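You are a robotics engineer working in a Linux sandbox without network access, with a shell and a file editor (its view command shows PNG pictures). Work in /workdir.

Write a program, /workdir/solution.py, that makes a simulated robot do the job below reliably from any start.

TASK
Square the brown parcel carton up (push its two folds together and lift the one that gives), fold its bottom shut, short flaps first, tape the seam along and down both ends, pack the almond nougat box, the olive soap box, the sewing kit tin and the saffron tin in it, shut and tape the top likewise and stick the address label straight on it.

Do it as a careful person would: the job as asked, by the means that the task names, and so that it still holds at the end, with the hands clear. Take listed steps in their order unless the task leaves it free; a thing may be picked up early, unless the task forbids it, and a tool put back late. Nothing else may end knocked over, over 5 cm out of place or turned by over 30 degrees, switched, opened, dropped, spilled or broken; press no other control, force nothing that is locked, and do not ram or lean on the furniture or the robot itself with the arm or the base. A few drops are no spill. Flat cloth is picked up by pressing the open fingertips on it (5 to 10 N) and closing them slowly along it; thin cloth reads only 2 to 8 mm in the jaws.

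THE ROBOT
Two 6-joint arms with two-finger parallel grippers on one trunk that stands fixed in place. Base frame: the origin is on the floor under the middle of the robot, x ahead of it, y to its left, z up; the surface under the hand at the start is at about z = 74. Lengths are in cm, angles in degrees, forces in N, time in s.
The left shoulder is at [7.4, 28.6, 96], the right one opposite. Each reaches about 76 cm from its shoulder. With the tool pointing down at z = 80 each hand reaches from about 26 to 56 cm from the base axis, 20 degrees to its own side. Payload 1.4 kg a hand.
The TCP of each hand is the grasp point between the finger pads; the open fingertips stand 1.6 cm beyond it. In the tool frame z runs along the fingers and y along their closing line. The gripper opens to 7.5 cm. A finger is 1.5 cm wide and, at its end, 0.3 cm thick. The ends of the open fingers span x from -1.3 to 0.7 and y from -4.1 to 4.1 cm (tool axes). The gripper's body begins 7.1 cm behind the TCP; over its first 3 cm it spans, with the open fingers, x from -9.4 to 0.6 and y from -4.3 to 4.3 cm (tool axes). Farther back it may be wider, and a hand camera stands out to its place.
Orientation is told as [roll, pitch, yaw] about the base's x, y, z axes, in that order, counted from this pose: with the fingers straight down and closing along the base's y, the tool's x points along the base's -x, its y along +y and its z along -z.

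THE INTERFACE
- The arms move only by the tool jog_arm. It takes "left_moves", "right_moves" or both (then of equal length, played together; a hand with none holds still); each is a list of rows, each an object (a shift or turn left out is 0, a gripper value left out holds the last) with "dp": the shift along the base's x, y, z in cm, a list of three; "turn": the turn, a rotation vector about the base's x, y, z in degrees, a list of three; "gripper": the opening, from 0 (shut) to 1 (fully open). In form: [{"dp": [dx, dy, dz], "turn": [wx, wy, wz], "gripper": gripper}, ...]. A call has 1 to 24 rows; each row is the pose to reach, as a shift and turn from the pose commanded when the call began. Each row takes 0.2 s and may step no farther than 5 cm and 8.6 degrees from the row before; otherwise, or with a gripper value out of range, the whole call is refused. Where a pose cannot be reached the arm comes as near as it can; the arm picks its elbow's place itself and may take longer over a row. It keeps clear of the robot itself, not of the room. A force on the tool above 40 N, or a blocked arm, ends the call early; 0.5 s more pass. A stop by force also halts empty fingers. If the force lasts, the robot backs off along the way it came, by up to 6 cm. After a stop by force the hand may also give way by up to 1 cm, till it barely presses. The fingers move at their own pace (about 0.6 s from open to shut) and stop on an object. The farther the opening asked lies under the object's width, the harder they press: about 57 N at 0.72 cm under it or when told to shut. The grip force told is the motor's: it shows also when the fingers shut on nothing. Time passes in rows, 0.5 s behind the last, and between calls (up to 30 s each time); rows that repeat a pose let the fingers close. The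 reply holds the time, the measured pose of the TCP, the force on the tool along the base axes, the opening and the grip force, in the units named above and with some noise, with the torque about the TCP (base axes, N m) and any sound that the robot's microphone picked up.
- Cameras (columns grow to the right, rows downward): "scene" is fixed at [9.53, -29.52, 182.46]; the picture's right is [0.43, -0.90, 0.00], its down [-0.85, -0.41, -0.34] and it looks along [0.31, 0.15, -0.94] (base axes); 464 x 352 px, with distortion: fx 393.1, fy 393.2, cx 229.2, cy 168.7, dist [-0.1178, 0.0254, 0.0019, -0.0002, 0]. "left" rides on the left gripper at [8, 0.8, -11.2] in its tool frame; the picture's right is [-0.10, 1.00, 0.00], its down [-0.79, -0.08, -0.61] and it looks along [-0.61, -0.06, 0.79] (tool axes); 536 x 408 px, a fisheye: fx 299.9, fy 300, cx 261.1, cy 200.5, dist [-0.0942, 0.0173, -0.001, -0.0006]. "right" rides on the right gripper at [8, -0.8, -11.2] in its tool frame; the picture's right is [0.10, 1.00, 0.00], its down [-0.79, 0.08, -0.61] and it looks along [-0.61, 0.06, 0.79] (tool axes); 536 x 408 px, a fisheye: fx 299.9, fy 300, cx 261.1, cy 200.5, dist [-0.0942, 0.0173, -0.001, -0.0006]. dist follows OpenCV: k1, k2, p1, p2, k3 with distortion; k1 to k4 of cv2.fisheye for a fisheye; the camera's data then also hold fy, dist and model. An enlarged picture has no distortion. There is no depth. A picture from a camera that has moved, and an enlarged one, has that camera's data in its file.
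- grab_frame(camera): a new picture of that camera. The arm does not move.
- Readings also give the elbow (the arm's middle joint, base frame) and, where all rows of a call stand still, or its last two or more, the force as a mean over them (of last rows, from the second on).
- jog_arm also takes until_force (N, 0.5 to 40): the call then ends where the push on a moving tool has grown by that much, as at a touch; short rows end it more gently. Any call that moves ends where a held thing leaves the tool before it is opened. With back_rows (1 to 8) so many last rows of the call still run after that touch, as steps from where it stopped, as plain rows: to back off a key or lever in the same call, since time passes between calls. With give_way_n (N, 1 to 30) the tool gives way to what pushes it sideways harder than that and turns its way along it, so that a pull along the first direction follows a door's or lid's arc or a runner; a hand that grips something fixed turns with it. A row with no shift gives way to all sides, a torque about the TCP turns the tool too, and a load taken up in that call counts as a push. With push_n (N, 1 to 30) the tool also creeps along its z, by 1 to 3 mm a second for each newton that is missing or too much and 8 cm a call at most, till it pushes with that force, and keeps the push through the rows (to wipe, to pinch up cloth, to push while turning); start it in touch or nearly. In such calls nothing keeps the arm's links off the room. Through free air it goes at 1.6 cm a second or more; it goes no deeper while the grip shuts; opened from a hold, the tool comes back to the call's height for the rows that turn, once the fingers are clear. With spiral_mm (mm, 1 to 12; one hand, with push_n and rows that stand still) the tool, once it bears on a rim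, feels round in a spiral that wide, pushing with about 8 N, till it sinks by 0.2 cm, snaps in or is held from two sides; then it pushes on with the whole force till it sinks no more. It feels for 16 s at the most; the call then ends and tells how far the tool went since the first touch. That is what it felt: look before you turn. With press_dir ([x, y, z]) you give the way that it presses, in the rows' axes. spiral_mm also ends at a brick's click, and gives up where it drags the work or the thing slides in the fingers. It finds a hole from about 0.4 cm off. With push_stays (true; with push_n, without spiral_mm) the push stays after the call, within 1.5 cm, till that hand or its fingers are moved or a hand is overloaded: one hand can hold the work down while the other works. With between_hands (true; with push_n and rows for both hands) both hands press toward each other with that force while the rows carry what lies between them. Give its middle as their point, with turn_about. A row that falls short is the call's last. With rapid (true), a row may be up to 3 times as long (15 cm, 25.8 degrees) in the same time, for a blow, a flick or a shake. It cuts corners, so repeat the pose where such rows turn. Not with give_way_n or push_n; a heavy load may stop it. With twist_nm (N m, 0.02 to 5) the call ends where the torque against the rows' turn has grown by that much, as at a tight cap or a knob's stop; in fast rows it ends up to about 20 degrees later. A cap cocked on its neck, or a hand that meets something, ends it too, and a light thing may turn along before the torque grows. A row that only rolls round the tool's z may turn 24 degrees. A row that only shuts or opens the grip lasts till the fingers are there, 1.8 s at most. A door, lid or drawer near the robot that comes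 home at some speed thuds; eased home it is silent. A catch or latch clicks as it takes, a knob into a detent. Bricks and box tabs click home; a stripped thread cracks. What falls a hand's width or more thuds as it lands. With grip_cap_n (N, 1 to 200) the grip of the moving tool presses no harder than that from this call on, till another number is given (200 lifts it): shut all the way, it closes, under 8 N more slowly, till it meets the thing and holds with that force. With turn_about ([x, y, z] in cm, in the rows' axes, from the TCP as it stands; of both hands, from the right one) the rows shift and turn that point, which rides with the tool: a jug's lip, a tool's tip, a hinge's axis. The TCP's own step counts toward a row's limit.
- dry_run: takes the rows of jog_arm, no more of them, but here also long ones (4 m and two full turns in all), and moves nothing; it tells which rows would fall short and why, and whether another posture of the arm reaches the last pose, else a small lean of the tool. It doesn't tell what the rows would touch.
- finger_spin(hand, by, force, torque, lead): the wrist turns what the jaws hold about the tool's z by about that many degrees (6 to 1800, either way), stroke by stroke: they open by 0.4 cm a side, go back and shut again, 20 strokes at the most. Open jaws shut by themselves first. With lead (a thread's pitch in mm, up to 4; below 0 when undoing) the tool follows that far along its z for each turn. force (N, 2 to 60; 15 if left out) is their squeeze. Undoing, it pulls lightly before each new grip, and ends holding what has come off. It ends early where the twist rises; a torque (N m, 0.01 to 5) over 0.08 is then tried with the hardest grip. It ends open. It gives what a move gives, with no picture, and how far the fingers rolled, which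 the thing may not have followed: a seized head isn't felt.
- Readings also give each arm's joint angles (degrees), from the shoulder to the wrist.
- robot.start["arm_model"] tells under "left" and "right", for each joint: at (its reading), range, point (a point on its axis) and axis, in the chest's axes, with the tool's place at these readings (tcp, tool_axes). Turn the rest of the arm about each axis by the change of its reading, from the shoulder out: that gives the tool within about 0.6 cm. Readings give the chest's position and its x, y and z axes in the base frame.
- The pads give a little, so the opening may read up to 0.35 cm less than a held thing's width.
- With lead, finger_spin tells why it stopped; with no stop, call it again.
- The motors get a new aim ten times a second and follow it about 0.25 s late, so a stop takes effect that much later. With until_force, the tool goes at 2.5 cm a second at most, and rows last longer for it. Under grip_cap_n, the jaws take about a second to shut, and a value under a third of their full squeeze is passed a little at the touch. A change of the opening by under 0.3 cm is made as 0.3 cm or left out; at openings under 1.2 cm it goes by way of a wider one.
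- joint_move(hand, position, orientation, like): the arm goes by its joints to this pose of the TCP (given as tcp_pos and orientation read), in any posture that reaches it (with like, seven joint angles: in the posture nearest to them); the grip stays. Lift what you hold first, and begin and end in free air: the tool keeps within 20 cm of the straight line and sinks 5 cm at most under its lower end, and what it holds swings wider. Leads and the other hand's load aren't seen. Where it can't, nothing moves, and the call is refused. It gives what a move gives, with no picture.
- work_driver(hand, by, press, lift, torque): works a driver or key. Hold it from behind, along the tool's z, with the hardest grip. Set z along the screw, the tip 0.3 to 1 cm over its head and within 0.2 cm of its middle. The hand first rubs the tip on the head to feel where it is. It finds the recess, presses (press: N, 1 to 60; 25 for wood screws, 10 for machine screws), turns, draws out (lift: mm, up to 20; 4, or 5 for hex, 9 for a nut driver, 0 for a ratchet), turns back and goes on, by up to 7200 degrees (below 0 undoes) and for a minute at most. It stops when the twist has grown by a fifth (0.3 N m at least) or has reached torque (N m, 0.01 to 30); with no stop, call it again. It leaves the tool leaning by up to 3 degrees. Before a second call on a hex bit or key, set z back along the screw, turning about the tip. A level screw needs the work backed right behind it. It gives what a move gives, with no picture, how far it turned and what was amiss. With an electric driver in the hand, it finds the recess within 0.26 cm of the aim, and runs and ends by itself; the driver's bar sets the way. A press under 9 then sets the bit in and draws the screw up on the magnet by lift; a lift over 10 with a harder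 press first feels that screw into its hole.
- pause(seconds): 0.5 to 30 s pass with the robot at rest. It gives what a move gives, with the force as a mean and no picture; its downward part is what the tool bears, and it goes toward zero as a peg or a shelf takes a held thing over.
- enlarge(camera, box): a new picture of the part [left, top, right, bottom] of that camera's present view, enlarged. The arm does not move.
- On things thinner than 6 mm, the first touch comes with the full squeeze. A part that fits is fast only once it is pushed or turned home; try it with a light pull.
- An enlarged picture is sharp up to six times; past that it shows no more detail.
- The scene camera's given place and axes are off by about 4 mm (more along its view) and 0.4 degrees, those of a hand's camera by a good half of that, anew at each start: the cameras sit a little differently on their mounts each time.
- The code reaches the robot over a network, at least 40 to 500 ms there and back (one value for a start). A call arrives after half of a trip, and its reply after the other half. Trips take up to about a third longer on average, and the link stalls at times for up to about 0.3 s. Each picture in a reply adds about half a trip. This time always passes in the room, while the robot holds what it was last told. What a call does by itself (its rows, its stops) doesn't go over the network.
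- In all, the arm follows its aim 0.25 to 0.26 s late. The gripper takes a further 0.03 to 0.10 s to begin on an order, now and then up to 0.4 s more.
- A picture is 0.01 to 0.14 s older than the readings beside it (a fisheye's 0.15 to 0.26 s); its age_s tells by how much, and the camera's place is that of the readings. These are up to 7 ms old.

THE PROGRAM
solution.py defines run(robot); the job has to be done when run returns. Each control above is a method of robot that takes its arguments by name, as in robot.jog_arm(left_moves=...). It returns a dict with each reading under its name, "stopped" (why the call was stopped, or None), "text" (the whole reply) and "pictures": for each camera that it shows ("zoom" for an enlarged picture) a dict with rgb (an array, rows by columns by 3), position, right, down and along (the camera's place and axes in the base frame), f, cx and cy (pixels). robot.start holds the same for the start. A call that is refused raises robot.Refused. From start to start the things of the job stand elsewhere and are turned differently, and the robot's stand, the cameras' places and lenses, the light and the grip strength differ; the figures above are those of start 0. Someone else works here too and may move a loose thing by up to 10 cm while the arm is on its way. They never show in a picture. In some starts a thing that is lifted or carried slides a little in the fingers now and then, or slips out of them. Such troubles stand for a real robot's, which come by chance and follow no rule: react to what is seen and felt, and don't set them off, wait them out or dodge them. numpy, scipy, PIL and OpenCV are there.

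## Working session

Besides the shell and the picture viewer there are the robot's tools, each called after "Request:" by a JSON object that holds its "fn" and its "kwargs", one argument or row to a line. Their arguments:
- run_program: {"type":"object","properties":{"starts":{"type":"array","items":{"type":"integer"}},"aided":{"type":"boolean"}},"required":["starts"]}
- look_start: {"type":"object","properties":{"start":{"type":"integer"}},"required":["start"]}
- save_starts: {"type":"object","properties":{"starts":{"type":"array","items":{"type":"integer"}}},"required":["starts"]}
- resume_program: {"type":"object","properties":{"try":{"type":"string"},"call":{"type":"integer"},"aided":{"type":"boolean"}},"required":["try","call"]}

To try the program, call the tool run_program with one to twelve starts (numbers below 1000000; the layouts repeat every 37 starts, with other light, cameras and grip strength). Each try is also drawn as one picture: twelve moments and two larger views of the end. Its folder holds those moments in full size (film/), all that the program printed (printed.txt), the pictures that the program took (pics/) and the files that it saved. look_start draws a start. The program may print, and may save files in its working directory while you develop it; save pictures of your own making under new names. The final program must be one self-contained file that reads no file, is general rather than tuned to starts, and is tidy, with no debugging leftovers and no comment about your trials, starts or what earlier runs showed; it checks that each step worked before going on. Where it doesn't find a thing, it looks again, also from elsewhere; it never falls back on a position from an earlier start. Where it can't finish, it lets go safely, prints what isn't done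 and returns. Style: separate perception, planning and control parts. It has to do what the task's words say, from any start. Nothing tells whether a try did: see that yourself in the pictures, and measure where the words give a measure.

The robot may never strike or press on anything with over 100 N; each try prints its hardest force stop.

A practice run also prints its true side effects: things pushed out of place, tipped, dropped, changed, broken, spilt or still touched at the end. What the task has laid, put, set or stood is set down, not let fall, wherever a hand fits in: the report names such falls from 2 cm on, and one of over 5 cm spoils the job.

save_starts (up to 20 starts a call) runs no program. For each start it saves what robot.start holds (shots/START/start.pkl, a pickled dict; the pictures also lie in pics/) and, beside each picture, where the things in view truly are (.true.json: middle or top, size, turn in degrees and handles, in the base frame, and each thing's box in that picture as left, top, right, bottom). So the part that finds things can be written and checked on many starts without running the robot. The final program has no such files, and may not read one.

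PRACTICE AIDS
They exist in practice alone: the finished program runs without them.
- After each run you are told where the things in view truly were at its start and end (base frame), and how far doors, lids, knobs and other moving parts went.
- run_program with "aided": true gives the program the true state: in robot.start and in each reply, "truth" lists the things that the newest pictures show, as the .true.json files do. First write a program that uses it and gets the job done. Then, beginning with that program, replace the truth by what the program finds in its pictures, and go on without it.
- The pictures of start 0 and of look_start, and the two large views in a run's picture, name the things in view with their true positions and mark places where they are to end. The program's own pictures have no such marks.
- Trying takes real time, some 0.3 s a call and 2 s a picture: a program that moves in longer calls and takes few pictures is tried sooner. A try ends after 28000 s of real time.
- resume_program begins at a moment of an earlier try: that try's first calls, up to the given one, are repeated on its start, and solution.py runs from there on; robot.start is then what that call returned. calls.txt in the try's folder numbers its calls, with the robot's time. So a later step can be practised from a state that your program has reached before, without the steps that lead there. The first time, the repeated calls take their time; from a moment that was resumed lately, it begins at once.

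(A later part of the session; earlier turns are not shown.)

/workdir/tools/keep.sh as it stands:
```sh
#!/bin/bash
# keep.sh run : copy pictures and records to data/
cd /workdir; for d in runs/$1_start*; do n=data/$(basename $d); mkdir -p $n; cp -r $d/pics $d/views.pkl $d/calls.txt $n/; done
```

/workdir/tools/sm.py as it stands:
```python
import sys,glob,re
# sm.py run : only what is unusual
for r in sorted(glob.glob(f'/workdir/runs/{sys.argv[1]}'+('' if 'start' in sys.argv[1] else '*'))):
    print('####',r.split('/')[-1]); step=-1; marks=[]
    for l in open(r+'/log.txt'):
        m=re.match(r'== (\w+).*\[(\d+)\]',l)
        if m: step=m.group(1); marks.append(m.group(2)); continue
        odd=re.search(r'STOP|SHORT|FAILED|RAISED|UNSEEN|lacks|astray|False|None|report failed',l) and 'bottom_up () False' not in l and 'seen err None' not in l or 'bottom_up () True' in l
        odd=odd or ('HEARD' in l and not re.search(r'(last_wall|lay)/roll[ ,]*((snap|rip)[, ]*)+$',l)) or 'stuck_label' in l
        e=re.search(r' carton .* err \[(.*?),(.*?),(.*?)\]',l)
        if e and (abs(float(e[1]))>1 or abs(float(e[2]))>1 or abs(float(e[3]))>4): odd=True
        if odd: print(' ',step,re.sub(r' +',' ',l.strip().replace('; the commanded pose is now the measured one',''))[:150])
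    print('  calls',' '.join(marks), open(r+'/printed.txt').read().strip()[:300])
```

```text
truly, at the end (base frame, cm): brown parcel carton middle [48.7, 5.4, 79.2], turned -89.0 degrees; address label middle [43.7, 5.4, 84.5], turned 178.0 degrees; label feeder middle [37.1, 42.4, 77.7], turned -73.0 degrees; softener insert middle [32.5, -53.6, 75.9], turned -87.0 degrees; drawer front panel middle [28.3, -70.0, 77.6], turned -90.0 degrees; red tape gun middle [37.5, 27.3, 76.9], turned 0.0 degrees; brown parcel carton left top flap middle [39.9, 13.1, 83.9], turned to 90.0 degrees (shut 90.0, open 0.0); brown parcel carton left wall middle [39.8, 17.4, 79.2], turned to 89.8 degrees (shut 90.0, open 0.0); liquid detergent gate middle [45.0, -54.0, 76.8], turned -85.0 degrees; brown parcel carton back top flap middle [35.7, 5.1, 84.3], turned to 90.1 degrees (shut 90.0, open 0.0)
truly, parts that move: brown parcel carton front bottom flap turns from 90 (shut) to 0 (open) degrees: 0 at the start, -0.6 to 90.3 on the way, 90 at the end; brown parcel carton left bottom flap turns from 90 (shut) to 0 (open) degrees: 0 at the start, 0 to 145.8 on the way, 89.7 at the end; brown parcel carton left wall turns from 90 (shut) to 0 (open) degrees: 2 at the start, 2 to 135 on the way, 89.8 at the end; brown parcel carton back bottom flap turns from 90 (shut) to 0 (open) degrees: 0 at the start, -6.9 to 90.5 on the way, 90 at the end; brown parcel carton back wall turns from 90 (shut) to 0 (open) degrees: 178 at the start, 45 to 178 on the way, 90.2 at the end; brown parcel carton left top flap turns from 90 (shut) to 0 (open) degrees: 0 at the start, 0 to 111.9 on the way, 90 at the end; brown parcel carton front top flap turns from 90 (shut) to 0 (open) degrees: 0 at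 the start, -2 to 90.3 on the way, 90.2 at the end; brown parcel carton back top flap turns from 90 (shut) to 0 (open) degrees: 0 at the start, -2.5 to 90.3 on the way, 90.1 at the end

start 32: the program ran to its end; ended at 1357 s after 488 calls; force stops 0; side effects: none; picture: runs/148_start32/film.png
truly, at the start (base frame, cm): almond nougat box middle [35.7, -38.6, 75.3], turned 91.0 degrees; brown parcel carton inside top [37.1, 5.4, 82.8], turned -93.0 degrees; olive soap box middle [32.4, -29.5, 75.7], turned -89.0 degrees; sewing kit tin middle [48.5, -35.8, 75.2], turned 171.0 degrees; saffron tin middle [57.5, -47.8, 75.2], turned 175.0 degrees; address label middle [48.5, 41.2, 81.5], turned -89.0 degrees; brown parcel carton left bottom flap middle [32.7, 9.1, 74.9], turned to 0.0 degrees (shut 90.0, open 0.0); brown parcel carton front bottom flap middle [32.2, 5.6, 74.2], turned to 0.0 degrees (shut 90.0, open 0.0); brown parcel carton left wall middle [41.7, 8.6, 74.9], turned to 2.0 degrees (shut 90.0, open 0.0); brown parcel carton left top flap middle [50.7, 8.2, 74.9], turned to 0.0 degrees (shut 90.0, open 0.0); brown parcel carton front top flap middle [50.9, 4.7, 74.2], turned to 0.0 degrees (shut 90.0, open 0.0); brown parcel carton back bottom flap middle [31.3, -11.4, 75.2], turned to 0.0 degrees (shut 90.0, open 0.0); brown parcel carton back wall middle [40.7, -11.8, 75.2], turned to 178.0 degrees (shut 90.0, open 0.0); red tape gun middle [45.4, 25.9, 76.9], turned 2.0 degrees; brown parcel carton back top flap middle [50.1, -12.3, 75.2], turned to 0.0 degrees (shut 90.0, open 0.0); softener insert middle [37.5, -53.6, 75.9], turned -87.0 degrees
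truly, at the end (base frame, cm): brown parcel carton middle [50.8, 4.3, 79.2], turned -90.0 degrees; address label middle [37.7, 4.0, 84.5], turned -179.0 degrees; brown parcel carton left top flap middle [42.3, 11.9, 83.9], turned to 89.9 degrees (shut 90.0, open 0.0); brown parcel carton left wall middle [42.1, 16.2, 79.2], turned to 87.8 degrees (shut 90.0, open 0.0); softener insert middle [37.5, -53.6, 75.9], turned -87.0 degrees; brown parcel carton back top flap middle [37.7, 3.7, 84.3], turned to 90.1 degrees (shut 90.0, open 0.0); drawer front panel middle [33.3, -70.0, 77.6], turned -90.0 degrees; red tape gun middle [44.8, 25.7, 76.9], turned 2.0 degrees; brown parcel carton back wall middle [33.4, 3.7, 79.2], turned to 92.2 degrees (shut 90.0, open 0.0); brown parcel carton front top flap middle [46.4, 4.3, 84.4], turned to 89.3 degrees (shut 90.0, open 0.0); label feeder middle [51.1, 41.3, 77.7], turned -89.0 degrees; liquid detergent gate middle [50.0, -54.0, 76.8], turned -85.0 degrees; brown parcel carton right top flap middle [41.9, -4.0, 83.1], turned to 100.2 degrees (shut 90.0, open 0.0)
truly, parts that move: brown parcel carton left bottom flap turns from 90 (shut) to 0 (open) degrees: 0 at the start, 0 to 151.5 on the way, 89.7 at the end; brown parcel carton front bottom flap turns from 90 (shut) to 0 (open) degrees: 0 at the start, -0.5 to 90.3 on the way, 90 at the end; brown parcel carton left wall turns from 90 (shut) to 0 (open) degrees: 2 at the start, 2 to 135 on the way, 87.8 at the end; brown parcel carton left top flap turns from 90 (shut) to 0 (open) degrees: 0 at the start, 0 to 112 on the way, 89.9 at the end; brown parcel carton front top flap turns from 90 (shut) to 0 (open) degrees: 0 at the start, -5.2 to 90.3 on the way, 89.3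 at the end; brown parcel carton back bottom flap turns from 90 (shut) to 0 (open) degrees: 0 at the start, -3.4 to 90.4 on the way, 90 at the end; brown parcel carton back wall turns from 90 (shut) to 0 (open) degrees: 178 at the start, 45 to 178 on the way, 92.2 at the end; brown parcel carton back top flap turns from 90 (shut) to 0 (open) degrees: 0 at the start, -1.4 to 90.3 on the way, 90.1 at the end

start 20: the program ran to its end; ended at 543 s after 180 calls; force stops 0; side effects: none; picture: runs/148_start20/film.png
truly, at the start (base frame, cm): almond nougat box middle [34.0, -38.1, 75.3], turned 50.0 degrees; brown parcel carton inside top [33.5, 9.6, 82.8], turned -89.0 degrees; olive soap box middle [33.3, -24.1, 75.7], turned -172.0 degrees; sewing kit tin middle [48.2, -27.7, 75.2], turned -80.0 degrees; saffron tin middle [54.5, -39.3, 75.2], turned -69.0 degrees; address label middle [53.7, 47.0, 81.5], turned -74.0 degrees; brown parcel carton left bottom flap middle [29.0, 13.1, 74.9], turned to 0.0 degrees (shut 90.0, open 0.0); brown parcel carton front bottom flap middle [28.6, 9.6, 74.2], turned to 0.0 degrees (shut 90.0, open 0.0); brown parcel carton left wall middle [37.9, 13.2, 74.9], turned to 2.0 degrees (shut 90.0, open 0.0); brown parcel carton left top flap middle [46.9, 13.4, 74.9], turned to 0.0 degrees (shut 90.0, open 0.0); brown parcel carton front top flap middle [47.4, 9.8, 74.2], turned to 0.0 degrees (shut 90.0, open 0.0); brown parcel carton back bottom flap middle [28.9, -7.4, 75.2], turned to 0.0 degrees (shut 90.0, open 0.0); brown parcel carton back wall middle [38.3, -7.3, 75.2], turned to 178.0 degrees (shut 90.0, open 0.0); softener insert middle [37.5, -48.6, 75.9], turned -87.0 degrees; brown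 parcel carton right bottom flap middle [29.3, -10.9, 74.5], turned to -0.0 degrees (shut 90.0, open 0.0); drawer front panel middle [33.3, -65.0, 77.6], turned -90.0 degrees
truly, at the end (base frame, cm): brown parcel carton middle [46.3, -1.6, 91.6], turned -69.0 degrees; almond nougat box middle [34.0, -38.1, 75.3], turned 50.0 degrees; brown parcel carton inside top [50.5, 0.0, 82.9], turned -69.0 degrees; olive soap box middle [33.3, -24.1, 75.7], turned -172.0 degrees; sewing kit tin middle [48.2, -27.7, 75.2], turned -80.0 degrees; saffron tin middle [54.5, -39.3, 75.2], turned -69.0 degrees; address label middle [53.7, 47.0, 81.5], turned -74.0 degrees; brown parcel carton left top flap middle [33.4, 6.9, 82.8], turned to -1.3 degrees (shut 90.0, open 0.0); brown parcel carton left wall middle [41.8, 10.0, 82.9], turned to 92.1 degrees (shut 90.0, open 0.0); brown parcel carton front top flap middle [37.6, -5.0, 91.3], turned to 3.2 degrees (shut 90.0, open 0.0); brown parcel carton right top flap middle [42.3, -15.9, 82.8], turned to 0.2 degrees (shut 90.0, open 0.0); brown parcel carton right wall middle [50.7, -12.7, 82.9], turned to 92.1 degrees (shut 90.0, open 0.0); brown parcel carton left bottom flap middle [47.6, 7.7, 82.8], turned to 91.9 degrees (shut 90.0, open 0.0); brown parcel carton right bottom flap middle [53.2, -7.0, 83.1], turned to 93.7 degrees (shut 90.0, open 0.0); brown parcel carton front bottom flap middle [53.9, 1.4, 88.6], turned to 44.0 degrees (shut 90.0, open 0.0); brown parcel carton back top flap middle [37.4, -4.4, 74.2], turned to 1.1 degrees (shut 90.0, open 0.0)
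truly, parts that move: brown parcel carton left bottom flap turns from 90 (shut) to 0 (open) degrees: 0 at the start, -0.4 to 155.3 on the way, 91.9 at the end; brown parcel carton front bottom flap turns from 90 (shut) to 0 (open) degrees: 0 at the start, -0.6 to 90.8 on the way, 44 at the end; brown parcel carton left wall turns from 90 (shut) to 0 (open) degrees: 2 at the start, 2 to 135 on the way, 92.1 at the end; brown parcel carton left top flap turns from 90 (shut) to 0 (open) degrees: 0 at the start, -1.3 to 1.6 on the way, -1.3 at the end; brown parcel carton front top flap turns from 90 (shut) to 0 (open) degrees: 0 at the start, 0 to 9.2 on the way, 3.2 at the end; brown parcel carton back bottom flap turns from 90 (shut) to 0 (open) degrees: 0 at the start, -1.4 to 50.4 on the way, 40.5 at the end; brown parcel carton back wall turns from 90 (shut) to 0 (open) degrees: 178 at the start, 45 to 178 on the way, 87.9 at the end; brown parcel carton right bottom flap turns from 90 (shut) to 0 (open) degrees: -0 at the start, -0.1 to 158.3 on the way, 93.7 at the end
FAILED fold the bottom shut Failure('an arm cannot get to where it is needed')

start 33: the program ran to its end; ended at 1419 s after 479 calls; force stops 0; side effects: none; picture: runs/148_start33/film.png
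truly, at the start (base frame, cm): almond nougat box middle [30.0, -35.0, 75.3], turned -88.0 degrees; brown parcel carton inside top [31.5, 9.5, 82.8], turned -90.0 degrees; olive soap box middle [44.2, -37.7, 75.7], turned -57.0 degrees; sewing kit tin middle [41.3, -26.3, 75.2], turned -80.0 degrees; saffron tin middle [54.4, -35.9, 75.2], turned -111.0 degrees; address label middle [40.5, 47.5, 81.5], turned -90.0 degrees; brown parcel carton left wall middle [36.0, 13.0, 74.9], turned to 2.0 degrees (shut 90.0, open 0.0); brown parcel carton left bottom flap middle [27.0, 13.0, 74.9], turned to 0.0 degrees (shut 90.0, open 0.0); brown parcel carton front bottom flap middle [26.6, 9.5, 74.2], turned to 0.0 degrees (shut 90.0, open 0.0); brown parcel carton back wall middle [36.0, -7.5, 75.2], turned to 178.0 degrees (shut 90.0, open 0.0); brown parcel carton back bottom flap middle [26.6, -7.5, 75.2], turned to 0.0 degrees (shut 90.0, open 0.0); brown parcel carton back top flap middle [45.4, -7.5, 75.2], turned to 0.0 degrees (shut 90.0, open 0.0); brown parcel carton left top flap middle [45.0, 13.0, 74.9], turned to 0.0 degrees (shut 90.0, open 0.0); brown parcel carton front top flap middle [45.4, 9.5, 74.2], turned to 0.0 degrees (shut 90.0, open 0.0); red tape gun middle [39.4, 31.5, 76.9], turned 0.0 degrees; softener insert middle [32.5, -48.6, 75.9], turned -87.0 degrees
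truly, at the end (base frame, cm): brown parcel carton middle [49.4, 7.5, 79.2], turned -91.0 degrees; address label middle [36.5, 7.8, 84.5], turned 180.0 degrees; brown parcel carton left top flap middle [41.0, 15.2, 83.9], turned to 89.9 degrees (shut 90.0, open 0.0); brown parcel carton back top flap middle [36.4, 7.2, 84.3], turned to 90.2 degrees (shut 90.0, open 0.0); brown parcel carton left wall middle [40.9, 19.6, 79.2], turned to 88.0 degrees (shut 90.0, open 0.0); red tape gun middle [39.6, 31.6, 76.9], turned 0.0 degrees; brown parcel carton back wall middle [32.1, 7.2, 79.2], turned to 92.0 degrees (shut 90.0, open 0.0); brown parcel carton front top flap middle [45.1, 7.6, 84.3], turned to 90.2 degrees (shut 90.0, open 0.0); label feeder middle [43.1, 47.5, 77.7], turned -90.0 degrees; brown parcel carton right top flap middle [40.5, -0.6, 82.9], turned to 103.0 degrees (shut 90.0, open 0.0); brown parcel carton back bottom flap middle [36.4, 7.2, 74.2], turned to 90.0 degrees (shut 90.0, open 0.0)
truly, parts that move: brown parcel carton left wall turns from 90 (shut) to 0 (open) degrees: 2 at the start, 2 to 135 on the way, 88 at the end; brown parcel carton left bottom flap turns from 90 (shut) to 0 (open) degrees: 0 at the start, 0 to 157.4 on the way, 89.7 at the end; brown parcel carton front bottom flap turns from 90 (shut) to 0 (open) degrees: 0 at the start, -0.7 to 90.4 on the way, 90 at the end; brown parcel carton back wall turns from 90 (shut) to 0 (open) degrees: 178 at the start, 45 to 178 on the way, 92 at the end; brown parcel carton back bottom flap turns from 90 (shut) to 0 (open) degrees: 0 at the start, -2.1 to 90.5 on the way, 90 at the end; brown parcel carton back top flap turns from 90 (shut) to 0 (open) degrees: 0 at the start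, -1.6 to 90.3 on the way, 90.2 at the end; brown parcel carton left top flap turns from 90 (shut) to 0 (open) degrees: 0 at the start, 0 to 111.9 on the way, 89.9 at the end; brown parcel carton front top flap turns from 90 (shut) to 0 (open) degrees: 0 at the start, -2.5 to 90.3 on the way, 90.2 at the end

start 68: the program ran to its end; ended at 1203 s after 381 calls; force stops 0; side effects: parcel left top is still touched; parcel front top is still touched; picture: runs/148_start68/film.png
truly, at the start (base frame, cm): brown parcel carton middle [54.2, -7.8, 74.2], turned -104.0 degrees; almond nougat box middle [37.5, -51.5, 75.3], turned 94.0 degrees; brown parcel carton inside top [49.9, -6.8, 82.8], turned -104.0 degrees; olive soap box middle [42.0, -40.9, 75.7], turned -154.0 degrees; sewing kit tin middle [53.0, -41.0, 75.2], turned -92.0 degrees; saffron tin middle [63.6, -48.2, 75.2], turned -65.0 degrees; address label middle [41.2, 34.2, 81.5], turned -112.0 degrees; label feeder middle [43.6, 33.2, 77.7], turned -112.0 degrees; softener insert middle [42.5, -63.6, 75.9], turned -87.0 degrees; drawer front panel middle [38.3, -80.0, 77.6], turned -90.0 degrees; red tape gun middle [52.3, 16.0, 76.9], turned 6.0 degrees; liquid detergent gate middle [55.0, -64.0, 76.8], turned -85.0 degrees; soap drawer body middle [54.6, -80.0, 76.4], turned -90.0 degrees; bleach insert middle [41.5, -95.9, 75.9], turned -94.0 degrees
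truly, at the end (base frame, cm): brown parcel carton middle [47.9, -10.8, 79.2], turned -144.0 degrees; brown parcel carton inside top [42.8, -3.8, 74.8], turned -144.0 degrees; olive soap box middle [46.0, -6.7, 76.3], turned -54.0 degrees; sewing kit tin middle [41.5, 0.0, 78.5], turned -55.0 degrees; saffron tin middle [46.4, -6.7, 79.2], turned -60.0 degrees; address label middle [41.2, 34.2, 81.5], turned -112.0 degrees; brown parcel carton left top flap middle [49.3, 0.7, 82.4], turned to 110.7 degrees (shut 90.0, open 0.0); brown parcel carton left wall middle [52.5, 3.2, 79.2], turned to 88.1 degrees (shut 90.0, open 0.0); brown parcel carton left bottom flap middle [49.1, 0.6, 74.5], turned to 89.7 degrees (shut 90.0, open 0.0); brown parcel carton front top flap middle [47.3, -9.9, 88.5], turned to 15.8 degrees (shut 90.0, open 0.0); brown parcel carton back top flap middle [38.1, 1.8, 88.4], turned to 18.1 degrees (shut 90.0, open 0.0); brown parcel carton front bottom flap middle [45.4, -7.3, 74.2], turned to 90.0 degrees (shut 90.0, open 0.0); brown parcel carton back wall middle [37.3, 2.9, 79.3], turned to 91.9 degrees (shut 90.0, open 0.0); brown parcel carton back bottom flap middle [39.8, -0.6, 74.2], turned to 90.0 degrees (shut 90.0, open 0.0); brown parcel carton right top flap middle [36.1, -8.5, 83.0], turned to 102.2 degrees (shut 90.0, open 0.0); brown parcel carton right wall middle [32.8, -11.1, 79.2], turned to 88.1 degrees (shut 90.0, open 0.0)
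truly, parts that move: brown parcel carton front bottom flap turns from 90 (shut) to 0 (open) degrees: 0 at the start, -1.5 to 90.4 on the way, 90 at the end; brown parcel carton back bottom flap turns from 90 (shut) to 0 (open) degrees: 0 at the start, -4.7 to 90.5 on the way, 90 at the end; brown parcel carton left bottom flap turns from 90 (shut) to 0 (open) degrees: 0 at the start, 0 to 156 on the way, 89.7 at the end; brown parcel carton right bottom flap turns from 90 (shut) to 0 (open) degrees: -0 at the start, -0 to 164.1 on the way, 89.8 at the end; brown parcel carton back wall turns from 90 (shut) to 0 (open) degrees: 178 at the start, 45 to 178 on the way, 91.9 at the end; brown parcel carton left wall turns from 90 (shut) to 0 (open) degrees: 2 at the start, 2 to 135 on the way, 88.1 at the end; brown parcel carton front top flap turns from 90 (shut) to 0 (open) degrees: 0 at the start, -2.5 to 47.5 on the way, 15.8 at the end; brown parcel carton left top flap turns from 90 (shut) to 0 (open) degrees: 0 at the start, -0.2 to 112.7 on the way, 110.7 at the end
FAILED fold the top shut Failure('the near flap slips from the fingers')

start 41: the program ran to its end; ended at 1894 s after 649 calls; force stops 0; side effects: none; picture: runs/148_start41/film.png
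truly, at the start (base frame, cm): brown parcel carton middle [34.4, -6.9, 74.2], turned -106.0 degrees; almond nougat box middle [46.7, -52.8, 75.3], turned 112.0 degrees; brown parcel carton inside top [30.1, -5.7, 82.8], turned -106.0 degrees; olive soap box middle [35.0, -48.8, 75.7], turned 1.0 degrees; sewing kit tin middle [24.9, -42.7, 75.2], turned 164.0 degrees; saffron tin middle [53.7, -35.8, 75.2], turned -25.0 degrees; address label middle [50.4, 31.7, 81.5], turned -70.0 degrees; brown parcel carton right wall middle [28.8, -26.6, 74.5], turned to 2.0 degrees (shut 90.0, open 0.0); brown parcel carton back top flap middle [38.8, -25.8, 75.2], turned to 0.0 degrees (shut 90.0, open 0.0); brown parcel carton back wall middle [29.8, -23.2, 75.2], turned to 178.0 degrees (shut 90.0, open 0.0); brown parcel carton right bottom flap middle [20.1, -24.2, 74.5], turned to -0.0 degrees (shut 90.0, open 0.0); label feeder middle [52.8, 32.6, 77.7], turned -70.0 degrees; brown parcel carton back bottom flap middle [20.7, -20.7, 75.2], turned to 0.0 degrees (shut 90.0, open 0.0); red tape gun middle [40.0, 14.9, 76.9], turned -2.0 degrees; softener insert middle [32.5, -63.6, 75.9], turned -87.0 degrees; liquid detergent gate middle [45.0, -64.0, 76.8], turned -85.0 degrees
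truly, at the end (base frame, cm): brown parcel carton middle [42.3, -9.3, 79.2], turned -143.0 degrees; address label middle [50.4, 31.7, 81.5], turned -70.0 degrees; brown parcel carton back top flap middle [34.0, 0.9, 84.3], turned to 90.2 degrees (shut 90.0, open 0.0); red tape gun middle [39.6, 16.8, 76.9], turned -2.0 degrees; brown parcel carton back wall middle [31.4, 4.3, 79.2], turned to 92.1 degrees (shut 90.0, open 0.0); brown parcel carton left top flap middle [43.3, 2.1, 83.9], turned to 89.9 degrees (shut 90.0, open 0.0); label feeder middle [52.8, 32.6, 77.7], turned -70.0 degrees; brown parcel carton left wall middle [46.6, 4.8, 79.2], turned to 87.9 degrees (shut 90.0, open 0.0); brown parcel carton right top flap middle [30.4, -7.1, 83.1], turned to 101.4 degrees (shut 90.0, open 0.0)
truly, parts that move: brown parcel carton right wall turns from 90 (shut) to 0 (open) degrees: 2 at the start, 2 to 135 on the way, 87.9 at the end; brown parcel carton back top flap turns from 90 (shut) to 0 (open) degrees: 0 at the start, -0.2 to 90.3 on the way, 90.2 at the end; brown parcel carton back wall turns from 90 (shut) to 0 (open) degrees: 178 at the start, 45 to 178 on the way, 92.1 at the end; brown parcel carton right bottom flap turns from 90 (shut) to 0 (open) degrees: -0 at the start, -0.8 to 161.8 on the way, 89.7 at the end; brown parcel carton back bottom flap turns from 90 (shut) to 0 (open) degrees: 0 at the start, -4.8 to 90.5 on the way, 90 at the end; brown parcel carton left bottom flap turns from 90 (shut) to 0 (open) degrees: 0 at the start, -0.1 to 153.2 on the way, 89.7 at the end; brown parcel carton left wall turns from 90 (shut) to 0 (open) degrees: 2 at the start, 2 to 135 on the way, 87.9 at the end; brown parcel carton front bottom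 flap turns from 90 (shut) to 0 (open) degrees: 0 at the start, -1.4 to 90.3 on the way, 90 at the end
Taping broke off: the tape gun has left the seam
FAILED tape the top Failure('the tape does not cover the seam')
```

```bash
cd /workdir; tools/keep.sh 148; python3 tools/sm.py 148 | cut -c1-260
```

```text
#### 148_start13
  3 [203] seam_covered close=False True
  4 SHORT 220 carry/travel right row 12 (row 12: the arm would meet the other arm; short by 2.2 cm and 3.0 degrees)
  4 SHORT 221 carry/travel right row 1 (row 1: the arm would meet the other arm; short by 2.5 cm and 2.0 degrees)
  4 SHORT 222 carry/travel right row 1 (row 1: the arm would meet the other arm; short by 2.6 cm and 2.0 degrees)
  4 FAILED 222 Failure('an arm cannot get to where it is needed') travel:1781 < carry:2177 < stand_at:2199 < turn_over:2665 < run:2967
  calls 1 56 73 148 210 FAILED turn the carton over Failure('an arm cannot get to where it is needed')
#### 148_start16
  3 [207] seam_covered close=False True
  6 [261] packed False [('nougat', [-4.4, 1.9, -3.4], 0), ('soap', [3.9, 2.1, -3.1], 3)]
  6 [264] astray ('olive soap box',) False
  10 [412] seam_covered close=False True
  11 [451] stuck_label [-4.8, -0.2, 5.8] 3 true [-4.4, -0.0, 5.1] 3 tilt 0
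  calls 1 60 77 152 214 234 247 264 278 289 356 419 451 
#### 148_start20
  2 [100] carton fold_bottom [43.1, 6.3, -46.5, 90.0] moved [1.0, 0.8, -0.6] err [0.9, 1.2, 3.0] corner 86/85.2 tilt 90 dz -0.0 {'near': 1, 'left': 0, 'ri
  2 [121] carton fold_bottom [42.2, 4.8, -48.6, 90.0] moved [-1.6, -1.8, -1.4] err [-1.2, -0.9, 1.9] corner 88/87.7 tilt 90 dz -0.0 {'near': 0, 'left': 10
  2 [130] carton fold_bottom [42.1, 5.2, -48.5, 90.0] moved [-0.1, 0.4, 0.0] err [-1.2, -0.8, 1.4] corner 88/87.8 tilt 90 dz -0.0 {'near': 0, 'left': 94, 
  2 [141] carton fold_bottom [36.2, -2.6, -79.2, 90.0] moved [-5.9, -7.8, -30.8] err [-7.0, -9.1, -29.6] corner 42/87.8 tilt 90 dz -0.1 {'near': 24, 'left
  2 [153] carton settle [44.6, 10.2, -92.5, 90.0] moved [2.6, 5.2, -46.5] err [1.5, -2.2, -61.6] corner 64/90.4 tilt 90 dz -0.0 {'near': 53, 'left': 94, '
  2 [166] carton settle [38.0, -6.0, -92.9, 90.0] moved [-4.0, -11.0, -46.9] err [-8.4, -4.4, 65.9] corner 72/91.6 tilt 0 dz 0.0 {'right': 92, 'far': 44}
  2 [176] carton fold_long_flaps [40.5, -4.0, -169.1, 90.0] moved [2.5, 2.0, -76.2] err [-5.9, -2.1, -10.3] corner 93/92.1 tilt 1 dz 0.0 {'right': 92, 'fa
  2 route lacks right schedule/route 3.7 3
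  2 SHORT 178 slide/travel left row 20 (row 20: the arm would meet the other arm; short by 0.3 cm and 0.0 degrees)
  2 SHORT 179 slide/travel left row 1 (row 1: the arm would meet the other arm; short by 3.3 cm and 3.0 degrees)
  2 SHORT 180 slide/travel left row 1 (row 1: the arm would meet the other arm; short by 3.1 cm and 3.0 degrees)
  2 FAILED 180 Failure('an arm cannot get to where it is needed') travel:1781 < slide:2239 < settle:2255 < fold_long_flaps:2325 < fold_bottom:2379 < run:2
  calls 1 62 79 FAILED fold the bottom shut Failure('an arm cannot get to where it is needed')
#### 148_start23
  3 [205] seam_covered close=False True
  10 [404] seam_covered close=False True
  11 [444] stuck_label [-4.3, -0.6, 5.8] -2 true [-4.5, -0.6, 5.1] -2 tilt 0
  calls 1 58 75 150 212 232 244 256 268 281 348 411 444 
#### 148_start26
  3 [214] seam_covered close=False True
  7 [271] close_look kit UNSEEN
  9 SHORT 340 fold_top/twist_in right row 1 (row 1: the arm would meet the other arm; short by 1.1 cm and 0.0 degrees)
  9 SHORT 343 fold_top/twist_in right row 1 (row 1: the arm would meet the other arm; short by 0.8 cm and 1.0 degrees)
  9 SHORT 348 twist_in/travel right row 4 (row 4: the arm would meet the other arm; short by 0.4 cm and 1.0 degrees)
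  9 SHORT 349 fold_top/twist_in right row 1 (row 1: the arm would meet the other arm; short by 1.3 cm and 0.0 degrees)
  9 SHORT 352 fold_top/twist_in right row 1 (row 1: the arm would meet the other arm; short by 0.4 cm and 0.0 degrees)
  10 [432] seam_covered close=False True
  11 [472] stuck_label [-5.1, -0.0, 5.8] -1 true [-4.7, -0.0, 5.1] -0 tilt 0
  calls 1 59 76 156 221 241 253 266 278 290 376 439 472 
#### 148_start27
  3 [206] seam_covered close=False True
  10 [407] seam_covered close=False True
  11 [446] stuck_label [-4.8, -0.1, 5.8] -2 true [-4.6, 0.0, 5.1] -3 tilt 0
  calls 1 57 74 148 213 233 245 257 270 281 348 414 446 
#### 148_start32
  3 [214] seam_covered close=False True
  5 [246] close_look nougat UNSEEN
  5 [251] close_look nougat UNSEEN
  6 [268] close_look soap UNSEEN
  8 STOP 293 pack stopped in row 6 (right hand): the held thing left the tool
  8 [295] astray ('saffron tin',) True
  9 SHORT 355 twist_in/travel right row 6 (row 6: the arm would meet the other arm; short by 1.4 cm and 2.0 degrees)
  9 SHORT 356 travel/true_up right row 1 (row 1: the arm would meet the other arm; short by 1.4 cm and 1.0 degrees)
  9 SHORT 357 fold_top/twist_in right row 1 (row 1: the arm would meet the other arm; short by 1.2 cm and 0.0 degrees)
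  9 SHORT 360 fold_top/twist_in right row 1 (row 1: the arm would meet the other arm; short by 1.3 cm and 1.0 degrees)
  9 SHORT 365 twist_in/travel right row 6 (row 6: the arm would meet the other arm; short by 0.6 cm and 1.0 degrees)
  9 SHORT 366 travel/true_up right row 1 (row 1: the arm would meet the other arm; short by 0.8 cm and 1.0 degrees)
  9 SHORT 367 fold_top/twist_in right row 1 (row 1: the arm would meet the other arm; short by 1.2 cm and 0.0 degrees)
  9 SHORT 370 fold_top/twist_in right row 1 (row 1: the arm would meet the other arm; short by 0.9 cm and 1.0 degrees)
  10 HEARD 416 first_wall/roll rip, snap, rip
  10 [449] seam_covered close=False True
  11 [488] stuck_label [-4.4, 0.1, 5.8] 1 true [-4.1, 0.2, 5.1] 1 tilt 0
  calls 1 59 76 158 221 242 264 275 287 306 393 456 488 
#### 148_start33
  3 [218] seam_covered close=False True
  6 [266] close_look soap UNSEEN
  10 HEARD 403 first_wall/roll rip, snap, rip
  10 [437] seam_covered close=False True
  11 [479] stuck_label [-4.5, 0.2, 5.8] 0 true [-4.0, 0.6, 5.1] 0 tilt 0
  calls 1 59 78 162 225 249 263 283 296 308 380 444 479 
#### 148_start34
  3 [214] seam_covered close=False True
  5 HEARD 249 pack/travel thud
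  5 STOP 249 pack/travel stopped in row 24 (right hand): the held thing left the tool
  5 [253] astray ('almond nougat box',) False
  6 [258] close_look soap UNSEEN
  10 [423] seam_covered close=False False
  10 [428] seam_covered close=True False
  10 [428] taped () False
  10 [487] seam_covered close=False False
  10 [492] seam_covered close=True False
  10 [492] taped () False
  10 [551] seam_covered close=False True
  11 [590] stuck_label [3.5, -0.1, 5.8] -3 true [3.9, -0.3, 5.1] -3 tilt 0
  calls 1 61 78 155 221 242 256 272 286 298 365 558 590 
#### 148_start41
  3 [221] seam_covered close=False True
  10 SHORT 418 line_up/roll left row 1 (row 1: the arm would meet the robot's body; short by 0.7 cm and 0.0 degrees)
  10 SHORT 419 line_up/roll left row 1 (row 1: the arm would meet the robot's body; short by 1.5 cm and 2.0 degrees)
  10 SHORT 420 lay/roll left row 1 (row 1: the arm would meet the robot's body; short by 0.7 cm and 0.0 degrees)
  10 [438] seam_covered close=False False
  10 [443] seam_covered close=True False
  10 [443] taped () False
  10 SHORT 491 line_up/roll left row 1 (row 1: the arm would meet the robot's body; short by 1.2 cm and 0.0 degrees)
  10 SHORT 492 line_up/roll left row 1 (row 1: the arm would meet the robot's body; short by 1.3 cm and 1.0 degrees)
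  10 SHORT 493 lay/roll left row 1 (row 1: the arm would meet the robot's body; short by 1.0 cm and 0.0 degrees)
  10 HEARD 494 withdraw/roll snap
  10 [511] seam_covered close=False False
  10 [516] seam_covered close=True False
  10 [516] taped () False
  10 [577] seam_covered close=False False
  10 [582] seam_covered close=True False
  10 [582] taped () False
  10 SHORT 625 lay/roll left row 1 (row 1: the arm would meet the robot's body; short by 0.5 cm and 2.0 degrees)
  10 [643] seam_covered close=False False
  10 [648] seam_covered close=True False
  10 [648] taped () False
  10 FAILED 649 Failure('the tape does not cover the seam') tape_seam:2649 < run:2967
  calls 1 59 86 163 230 253 264 278 291 304 380 Taping broke off: the tape gun has left the seam
FAILED tape the top Failure('the tape does not cover the seam')
#### 148_start6
  3 [206] seam_covered close=False True
  6 STOP 254 pack/travel stopped in row 4 (right hand): the held thing left the tool
  6 [258] astray ('olive soap box',) True
  10 [420] seam_covered close=False True
  11 [460] stuck_label [-4.9, 0.0, 5.8] -2 true [-4.7, 0.3, 5.1] -2 tilt 0
  calls 1 57 74 148 213 233 245 269 282 295 362 427 460 
#### 148_start68
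  3 [221] seam_covered close=False True
  8 [286] close_look tin UNSEEN
  9 FAILED 381 Failure('the near flap slips from the fingers') twist_in:2350 < fold_top:2395 < run:2967
  calls 1 58 84 164 226 246 257 270 282 294 FAILED fold the top shut Failure('the near flap slips from the fingers')
```

```bash
cd /workdir; export OMP_NUM_THREADS=1 OPENBLAS_NUM_THREADS=1; cat tools/tr.py; python3 tools/tr.py 148_start68 326 381 r | cut -c1-220; ls runs/148_start68/film runs/148_start68/pics | tail -40
```

```text
exec(open('/tmp/lib.py').read())
# tr.py run first last [hands] [c]
run=sorted(glob.glob(f'/workdir/runs/{sys.argv[1]}'+('' if 'start' in sys.argv[1] else '*')))[-1]; TR=pickle.load(open(run+'/trace.pkl','rb'))
hs=[h for h in HANDS if h[0] in (sys.argv[4] if len(sys.argv)>4 else 'lr')]
for e in TR:
    if int(sys.argv[2])<=e['n']<=int(sys.argv[3]):
        C=np.eye(4)
        if len(sys.argv)>5: C=shifted(inv(Carton(*e['room']['carton']).T),-5.05*EZ)
        s=f"[{e['n']}] t{e['t']:.0f} {e['phase'].split('/')[-1][:10]}"
        for h in hs:
            T,A=C@e['at'][h],C@e['aim'][h]; f=lambda v:','.join(f'{x:.1f}' for x in v); g=lambda v:','.join(f'{x:.0f}' for x in v)
            s+=f" | {h[0]} tip {f(apply(T,(-.3,0,1.6)))} cmd {f(apply(A,(-.3,0,1.6)))} z({f(T[:3,2])}) F {g(C[:3,:3]@e['F'][h])} o{e['opening'][h]}"
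        print(s)
[326] t1032 fold_top | r tip 36.5,-7.1,90.2 cmd 36.7,-7.3,90.7 z(0.5,0.3,-0.8) F 1,-1,-0 o0.0
[328] t1039 travel | r tip 18.5,-50.6,104.6 cmd 18.6,-50.9,104.8 z(0.3,-0.4,-0.9) F 3,-1,2 o0.0
[330] t1050 travel | r tip 36.8,-16.8,93.0 cmd 36.8,-17.0,92.9 z(0.7,0.3,-0.6) F 0,0,1 o4.56
[331] t1052 twist_in | r tip 40.6,-14.9,88.6 cmd 41.0,-14.9,89.0 z(0.7,0.3,-0.7) F -0,-1,0 o4.56
[332] t1054 twist_in | r tip 40.7,-14.9,88.7 cmd 41.0,-14.9,89.0 z(0.7,0.3,-0.7) F -1,-0,0 o0.27
[333] t1059 twist_in | r tip 39.6,-12.8,87.3 cmd 38.5,-13.2,86.0 z(0.9,-0.1,-0.4) F 3,-2,3 o0.27
[334] t1061 twist_in | r tip 40.0,-13.5,88.0 cmd 40.0,-13.1,88.4 z(0.8,0.0,-0.6) F 1,-1,1 o0.27
[335] t1063 twist_in | r tip 40.0,-13.4,88.1 cmd 40.0,-13.1,88.4 z(0.8,0.0,-0.6) F 0,-0,-1 o2.48
[336] t1064 twist_in | r tip 35.2,-13.3,91.6 cmd 35.0,-13.4,91.8 z(0.8,0.1,-0.6) F 1,-0,-0 o2.48
[337] t1065 fold_top | r tip 35.2,-13.3,91.6 cmd 35.0,-13.4,91.8 z(0.8,0.1,-0.6) F 2,0,0 o2.48
[339] t1073 travel | r tip 18.5,-50.6,104.5 cmd 18.6,-50.9,104.8 z(0.3,-0.4,-0.9) F -0,1,-2 o2.45
[342] t1087 travel | r tip 27.5,-2.6,94.5 cmd 27.7,-2.8,94.4 z(0.6,0.3,-0.8) F -1,-0,0 o4.45
[343] t1088 twist_in | r tip 31.0,-0.9,89.9 cmd 31.2,-1.2,89.8 z(0.6,0.3,-0.8) F -1,0,1 o4.45
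[344] t1090 twist_in | r tip 31.0,-1.0,89.8 cmd 31.2,-1.2,89.8 z(0.6,0.3,-0.8) F -1,-1,2 o0.27
[345] t1096 twist_in | r tip 31.9,-3.4,89.2 cmd 31.3,-5.1,86.5 z(0.3,0.8,-0.5) F -7,2,16 o1.36
[346] t1098 twist_in | r tip 32.0,-3.1,89.1 cmd 32.3,-3.4,89.1 z(0.4,0.6,-0.7) F -1,-2,1 o0.27
[347] t1100 twist_in | r tip 31.9,-2.9,89.1 cmd 32.3,-3.4,89.1 z(0.4,0.6,-0.7) F -0,-0,-0 o2.48
[348] t1101 twist_in | r tip 29.7,-6.6,93.0 cmd 29.7,-7.1,93.1 z(0.4,0.6,-0.7) F 2,1,0 o2.48
[350] t1108 travel | r tip 18.6,-50.6,104.6 cmd 18.6,-50.9,104.8 z(0.3,-0.4,-0.9) F 0,1,-1 o2.48
[353] t1122 travel | r tip 27.6,-2.9,93.7 cmd 27.8,-3.2,93.6 z(0.5,0.3,-0.8) F 0,0,0 o4.45
[354] t1123 twist_in | r tip 30.6,-1.3,88.8 cmd 30.8,-1.5,88.7 z(0.5,0.3,-0.8) F 0,0,1 o4.45
[355] t1125 twist_in | r tip 30.6,-1.3,88.7 cmd 30.8,-1.5,88.7 z(0.5,0.3,-0.8) F -0,-0,2 o0.27
[356] t1131 twist_in | r tip 31.5,-3.3,88.2 cmd 30.7,-4.5,86.1 z(0.2,0.8,-0.5) F -8,3,15 o1.09
[357] t1133 twist_in | r tip 31.3,-2.9,88.0 cmd 31.7,-3.2,88.1 z(0.3,0.7,-0.7) F 0,-1,1 o0.27
[358] t1134 twist_in | r tip 31.3,-2.8,88.1 cmd 31.7,-3.2,88.1 z(0.3,0.6,-0.7) F -0,-0,-1 o2.48
[359] t1136 twist_in | r tip 29.7,-6.5,92.3 cmd 29.9,-7.0,92.4 z(0.3,0.6,-0.7) F 3,2,0 o2.48
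[360] t1141 travel | r tip 18.7,-50.5,104.5 cmd 18.6,-50.9,104.8 z(0.3,-0.4,-0.9) F -0,1,-2 o2.48
[363] t1155 travel | r tip 26.7,-4.2,93.3 cmd 26.8,-4.3,93.3 z(0.7,0.4,-0.5) F 1,0,1 o4.45
[364] t1156 twist_in | r tip 30.9,-1.7,89.9 cmd 31.2,-1.7,90.3 z(0.7,0.4,-0.5) F -2,-1,1 o4.45
[365] t1158 twist_in | r tip 30.9,-1.5,90.0 cmd 31.2,-1.7,90.3 z(0.7,0.5,-0.5) F -2,-3,1 o0.27
[366] t1164 twist_in | r tip 32.6,-4.3,88.9 cmd 31.9,-5.7,86.1 z(0.5,0.8,-0.3) F -5,1,14 o0.85
[367] t1166 twist_in | r tip 32.2,-3.7,89.3 cmd 32.6,-4.0,89.5 z(0.6,0.7,-0.4) F -2,-1,-0 o0.27
[368] t1168 twist_in | r tip 32.2,-3.6,89.3 cmd 32.6,-4.0,89.5 z(0.6,0.7,-0.4) F -1,-0,-1 o2.48
[369] t1169 twist_in | r tip 29.1,-7.5,92.4 cmd 29.0,-8.0,92.1 z(0.6,0.7,-0.4) F 2,2,-1 o2.48
[371] t1176 travel | r tip 18.6,-50.6,104.6 cmd 18.6,-50.9,104.8 z(0.3,-0.4,-0.9) F 0,2,-2 o2.48
[374] t1188 travel | r tip 27.9,-3.8,93.4 cmd 28.1,-3.9,93.3 z(0.4,0.3,-0.9) F -1,1,2 o4.45
[375] t1190 twist_in | r tip 30.9,-0.9,89.5 cmd 30.6,-2.1,88.1 z(0.4,0.3,-0.8) F -2,0,4 o4.45
[376] t1192 twist_in | r tip 30.5,-1.6,88.5 cmd 30.6,-2.1,88.1 z(0.4,0.3,-0.9) F -2,-1,1 o0.0
[377] t1193 twist_in | r tip 30.4,-1.6,88.2 cmd 30.6,-2.1,88.1 z(0.4,0.3,-0.9) F -1,-0,2 o2.48
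[378] t1195 twist_in | r tip 28.0,-3.7,92.9 cmd 28.1,-3.9,93.3 z(0.4,0.3,-0.9) F 0,0,-1 o2.52
[380] t1202 travel | r tip 18.5,-50.6,104.4 cmd 18.6,-50.9,104.8 z(0.3,-0.4,-0.9) F 1,1,-1 o2.52
294_right.json
294_right.png
302_right.json
302_right.png
305_right.json
305_right.png
307_right.json
307_right.png
316_right.json
316_right.png
318_right.json
318_right.png
320_right.json
320_right.png
328_right.json
328_right.png
330_right.json
330_right.png
332_right.json
332_right.png
341_right.json
341_right.png
344_zoom.json
344_zoom.png
354_zoom.json
354_zoom.png
363_zoom.json
363_zoom.png
378_zoom.json
378_zoom.png
390_zoom.json
390_zoom.png
402_zoom.json
402_zoom.png
412_zoom.json
412_zoom.png
424_zoom.json
424_zoom.png
433_zoom.json
433_zoom.png
```

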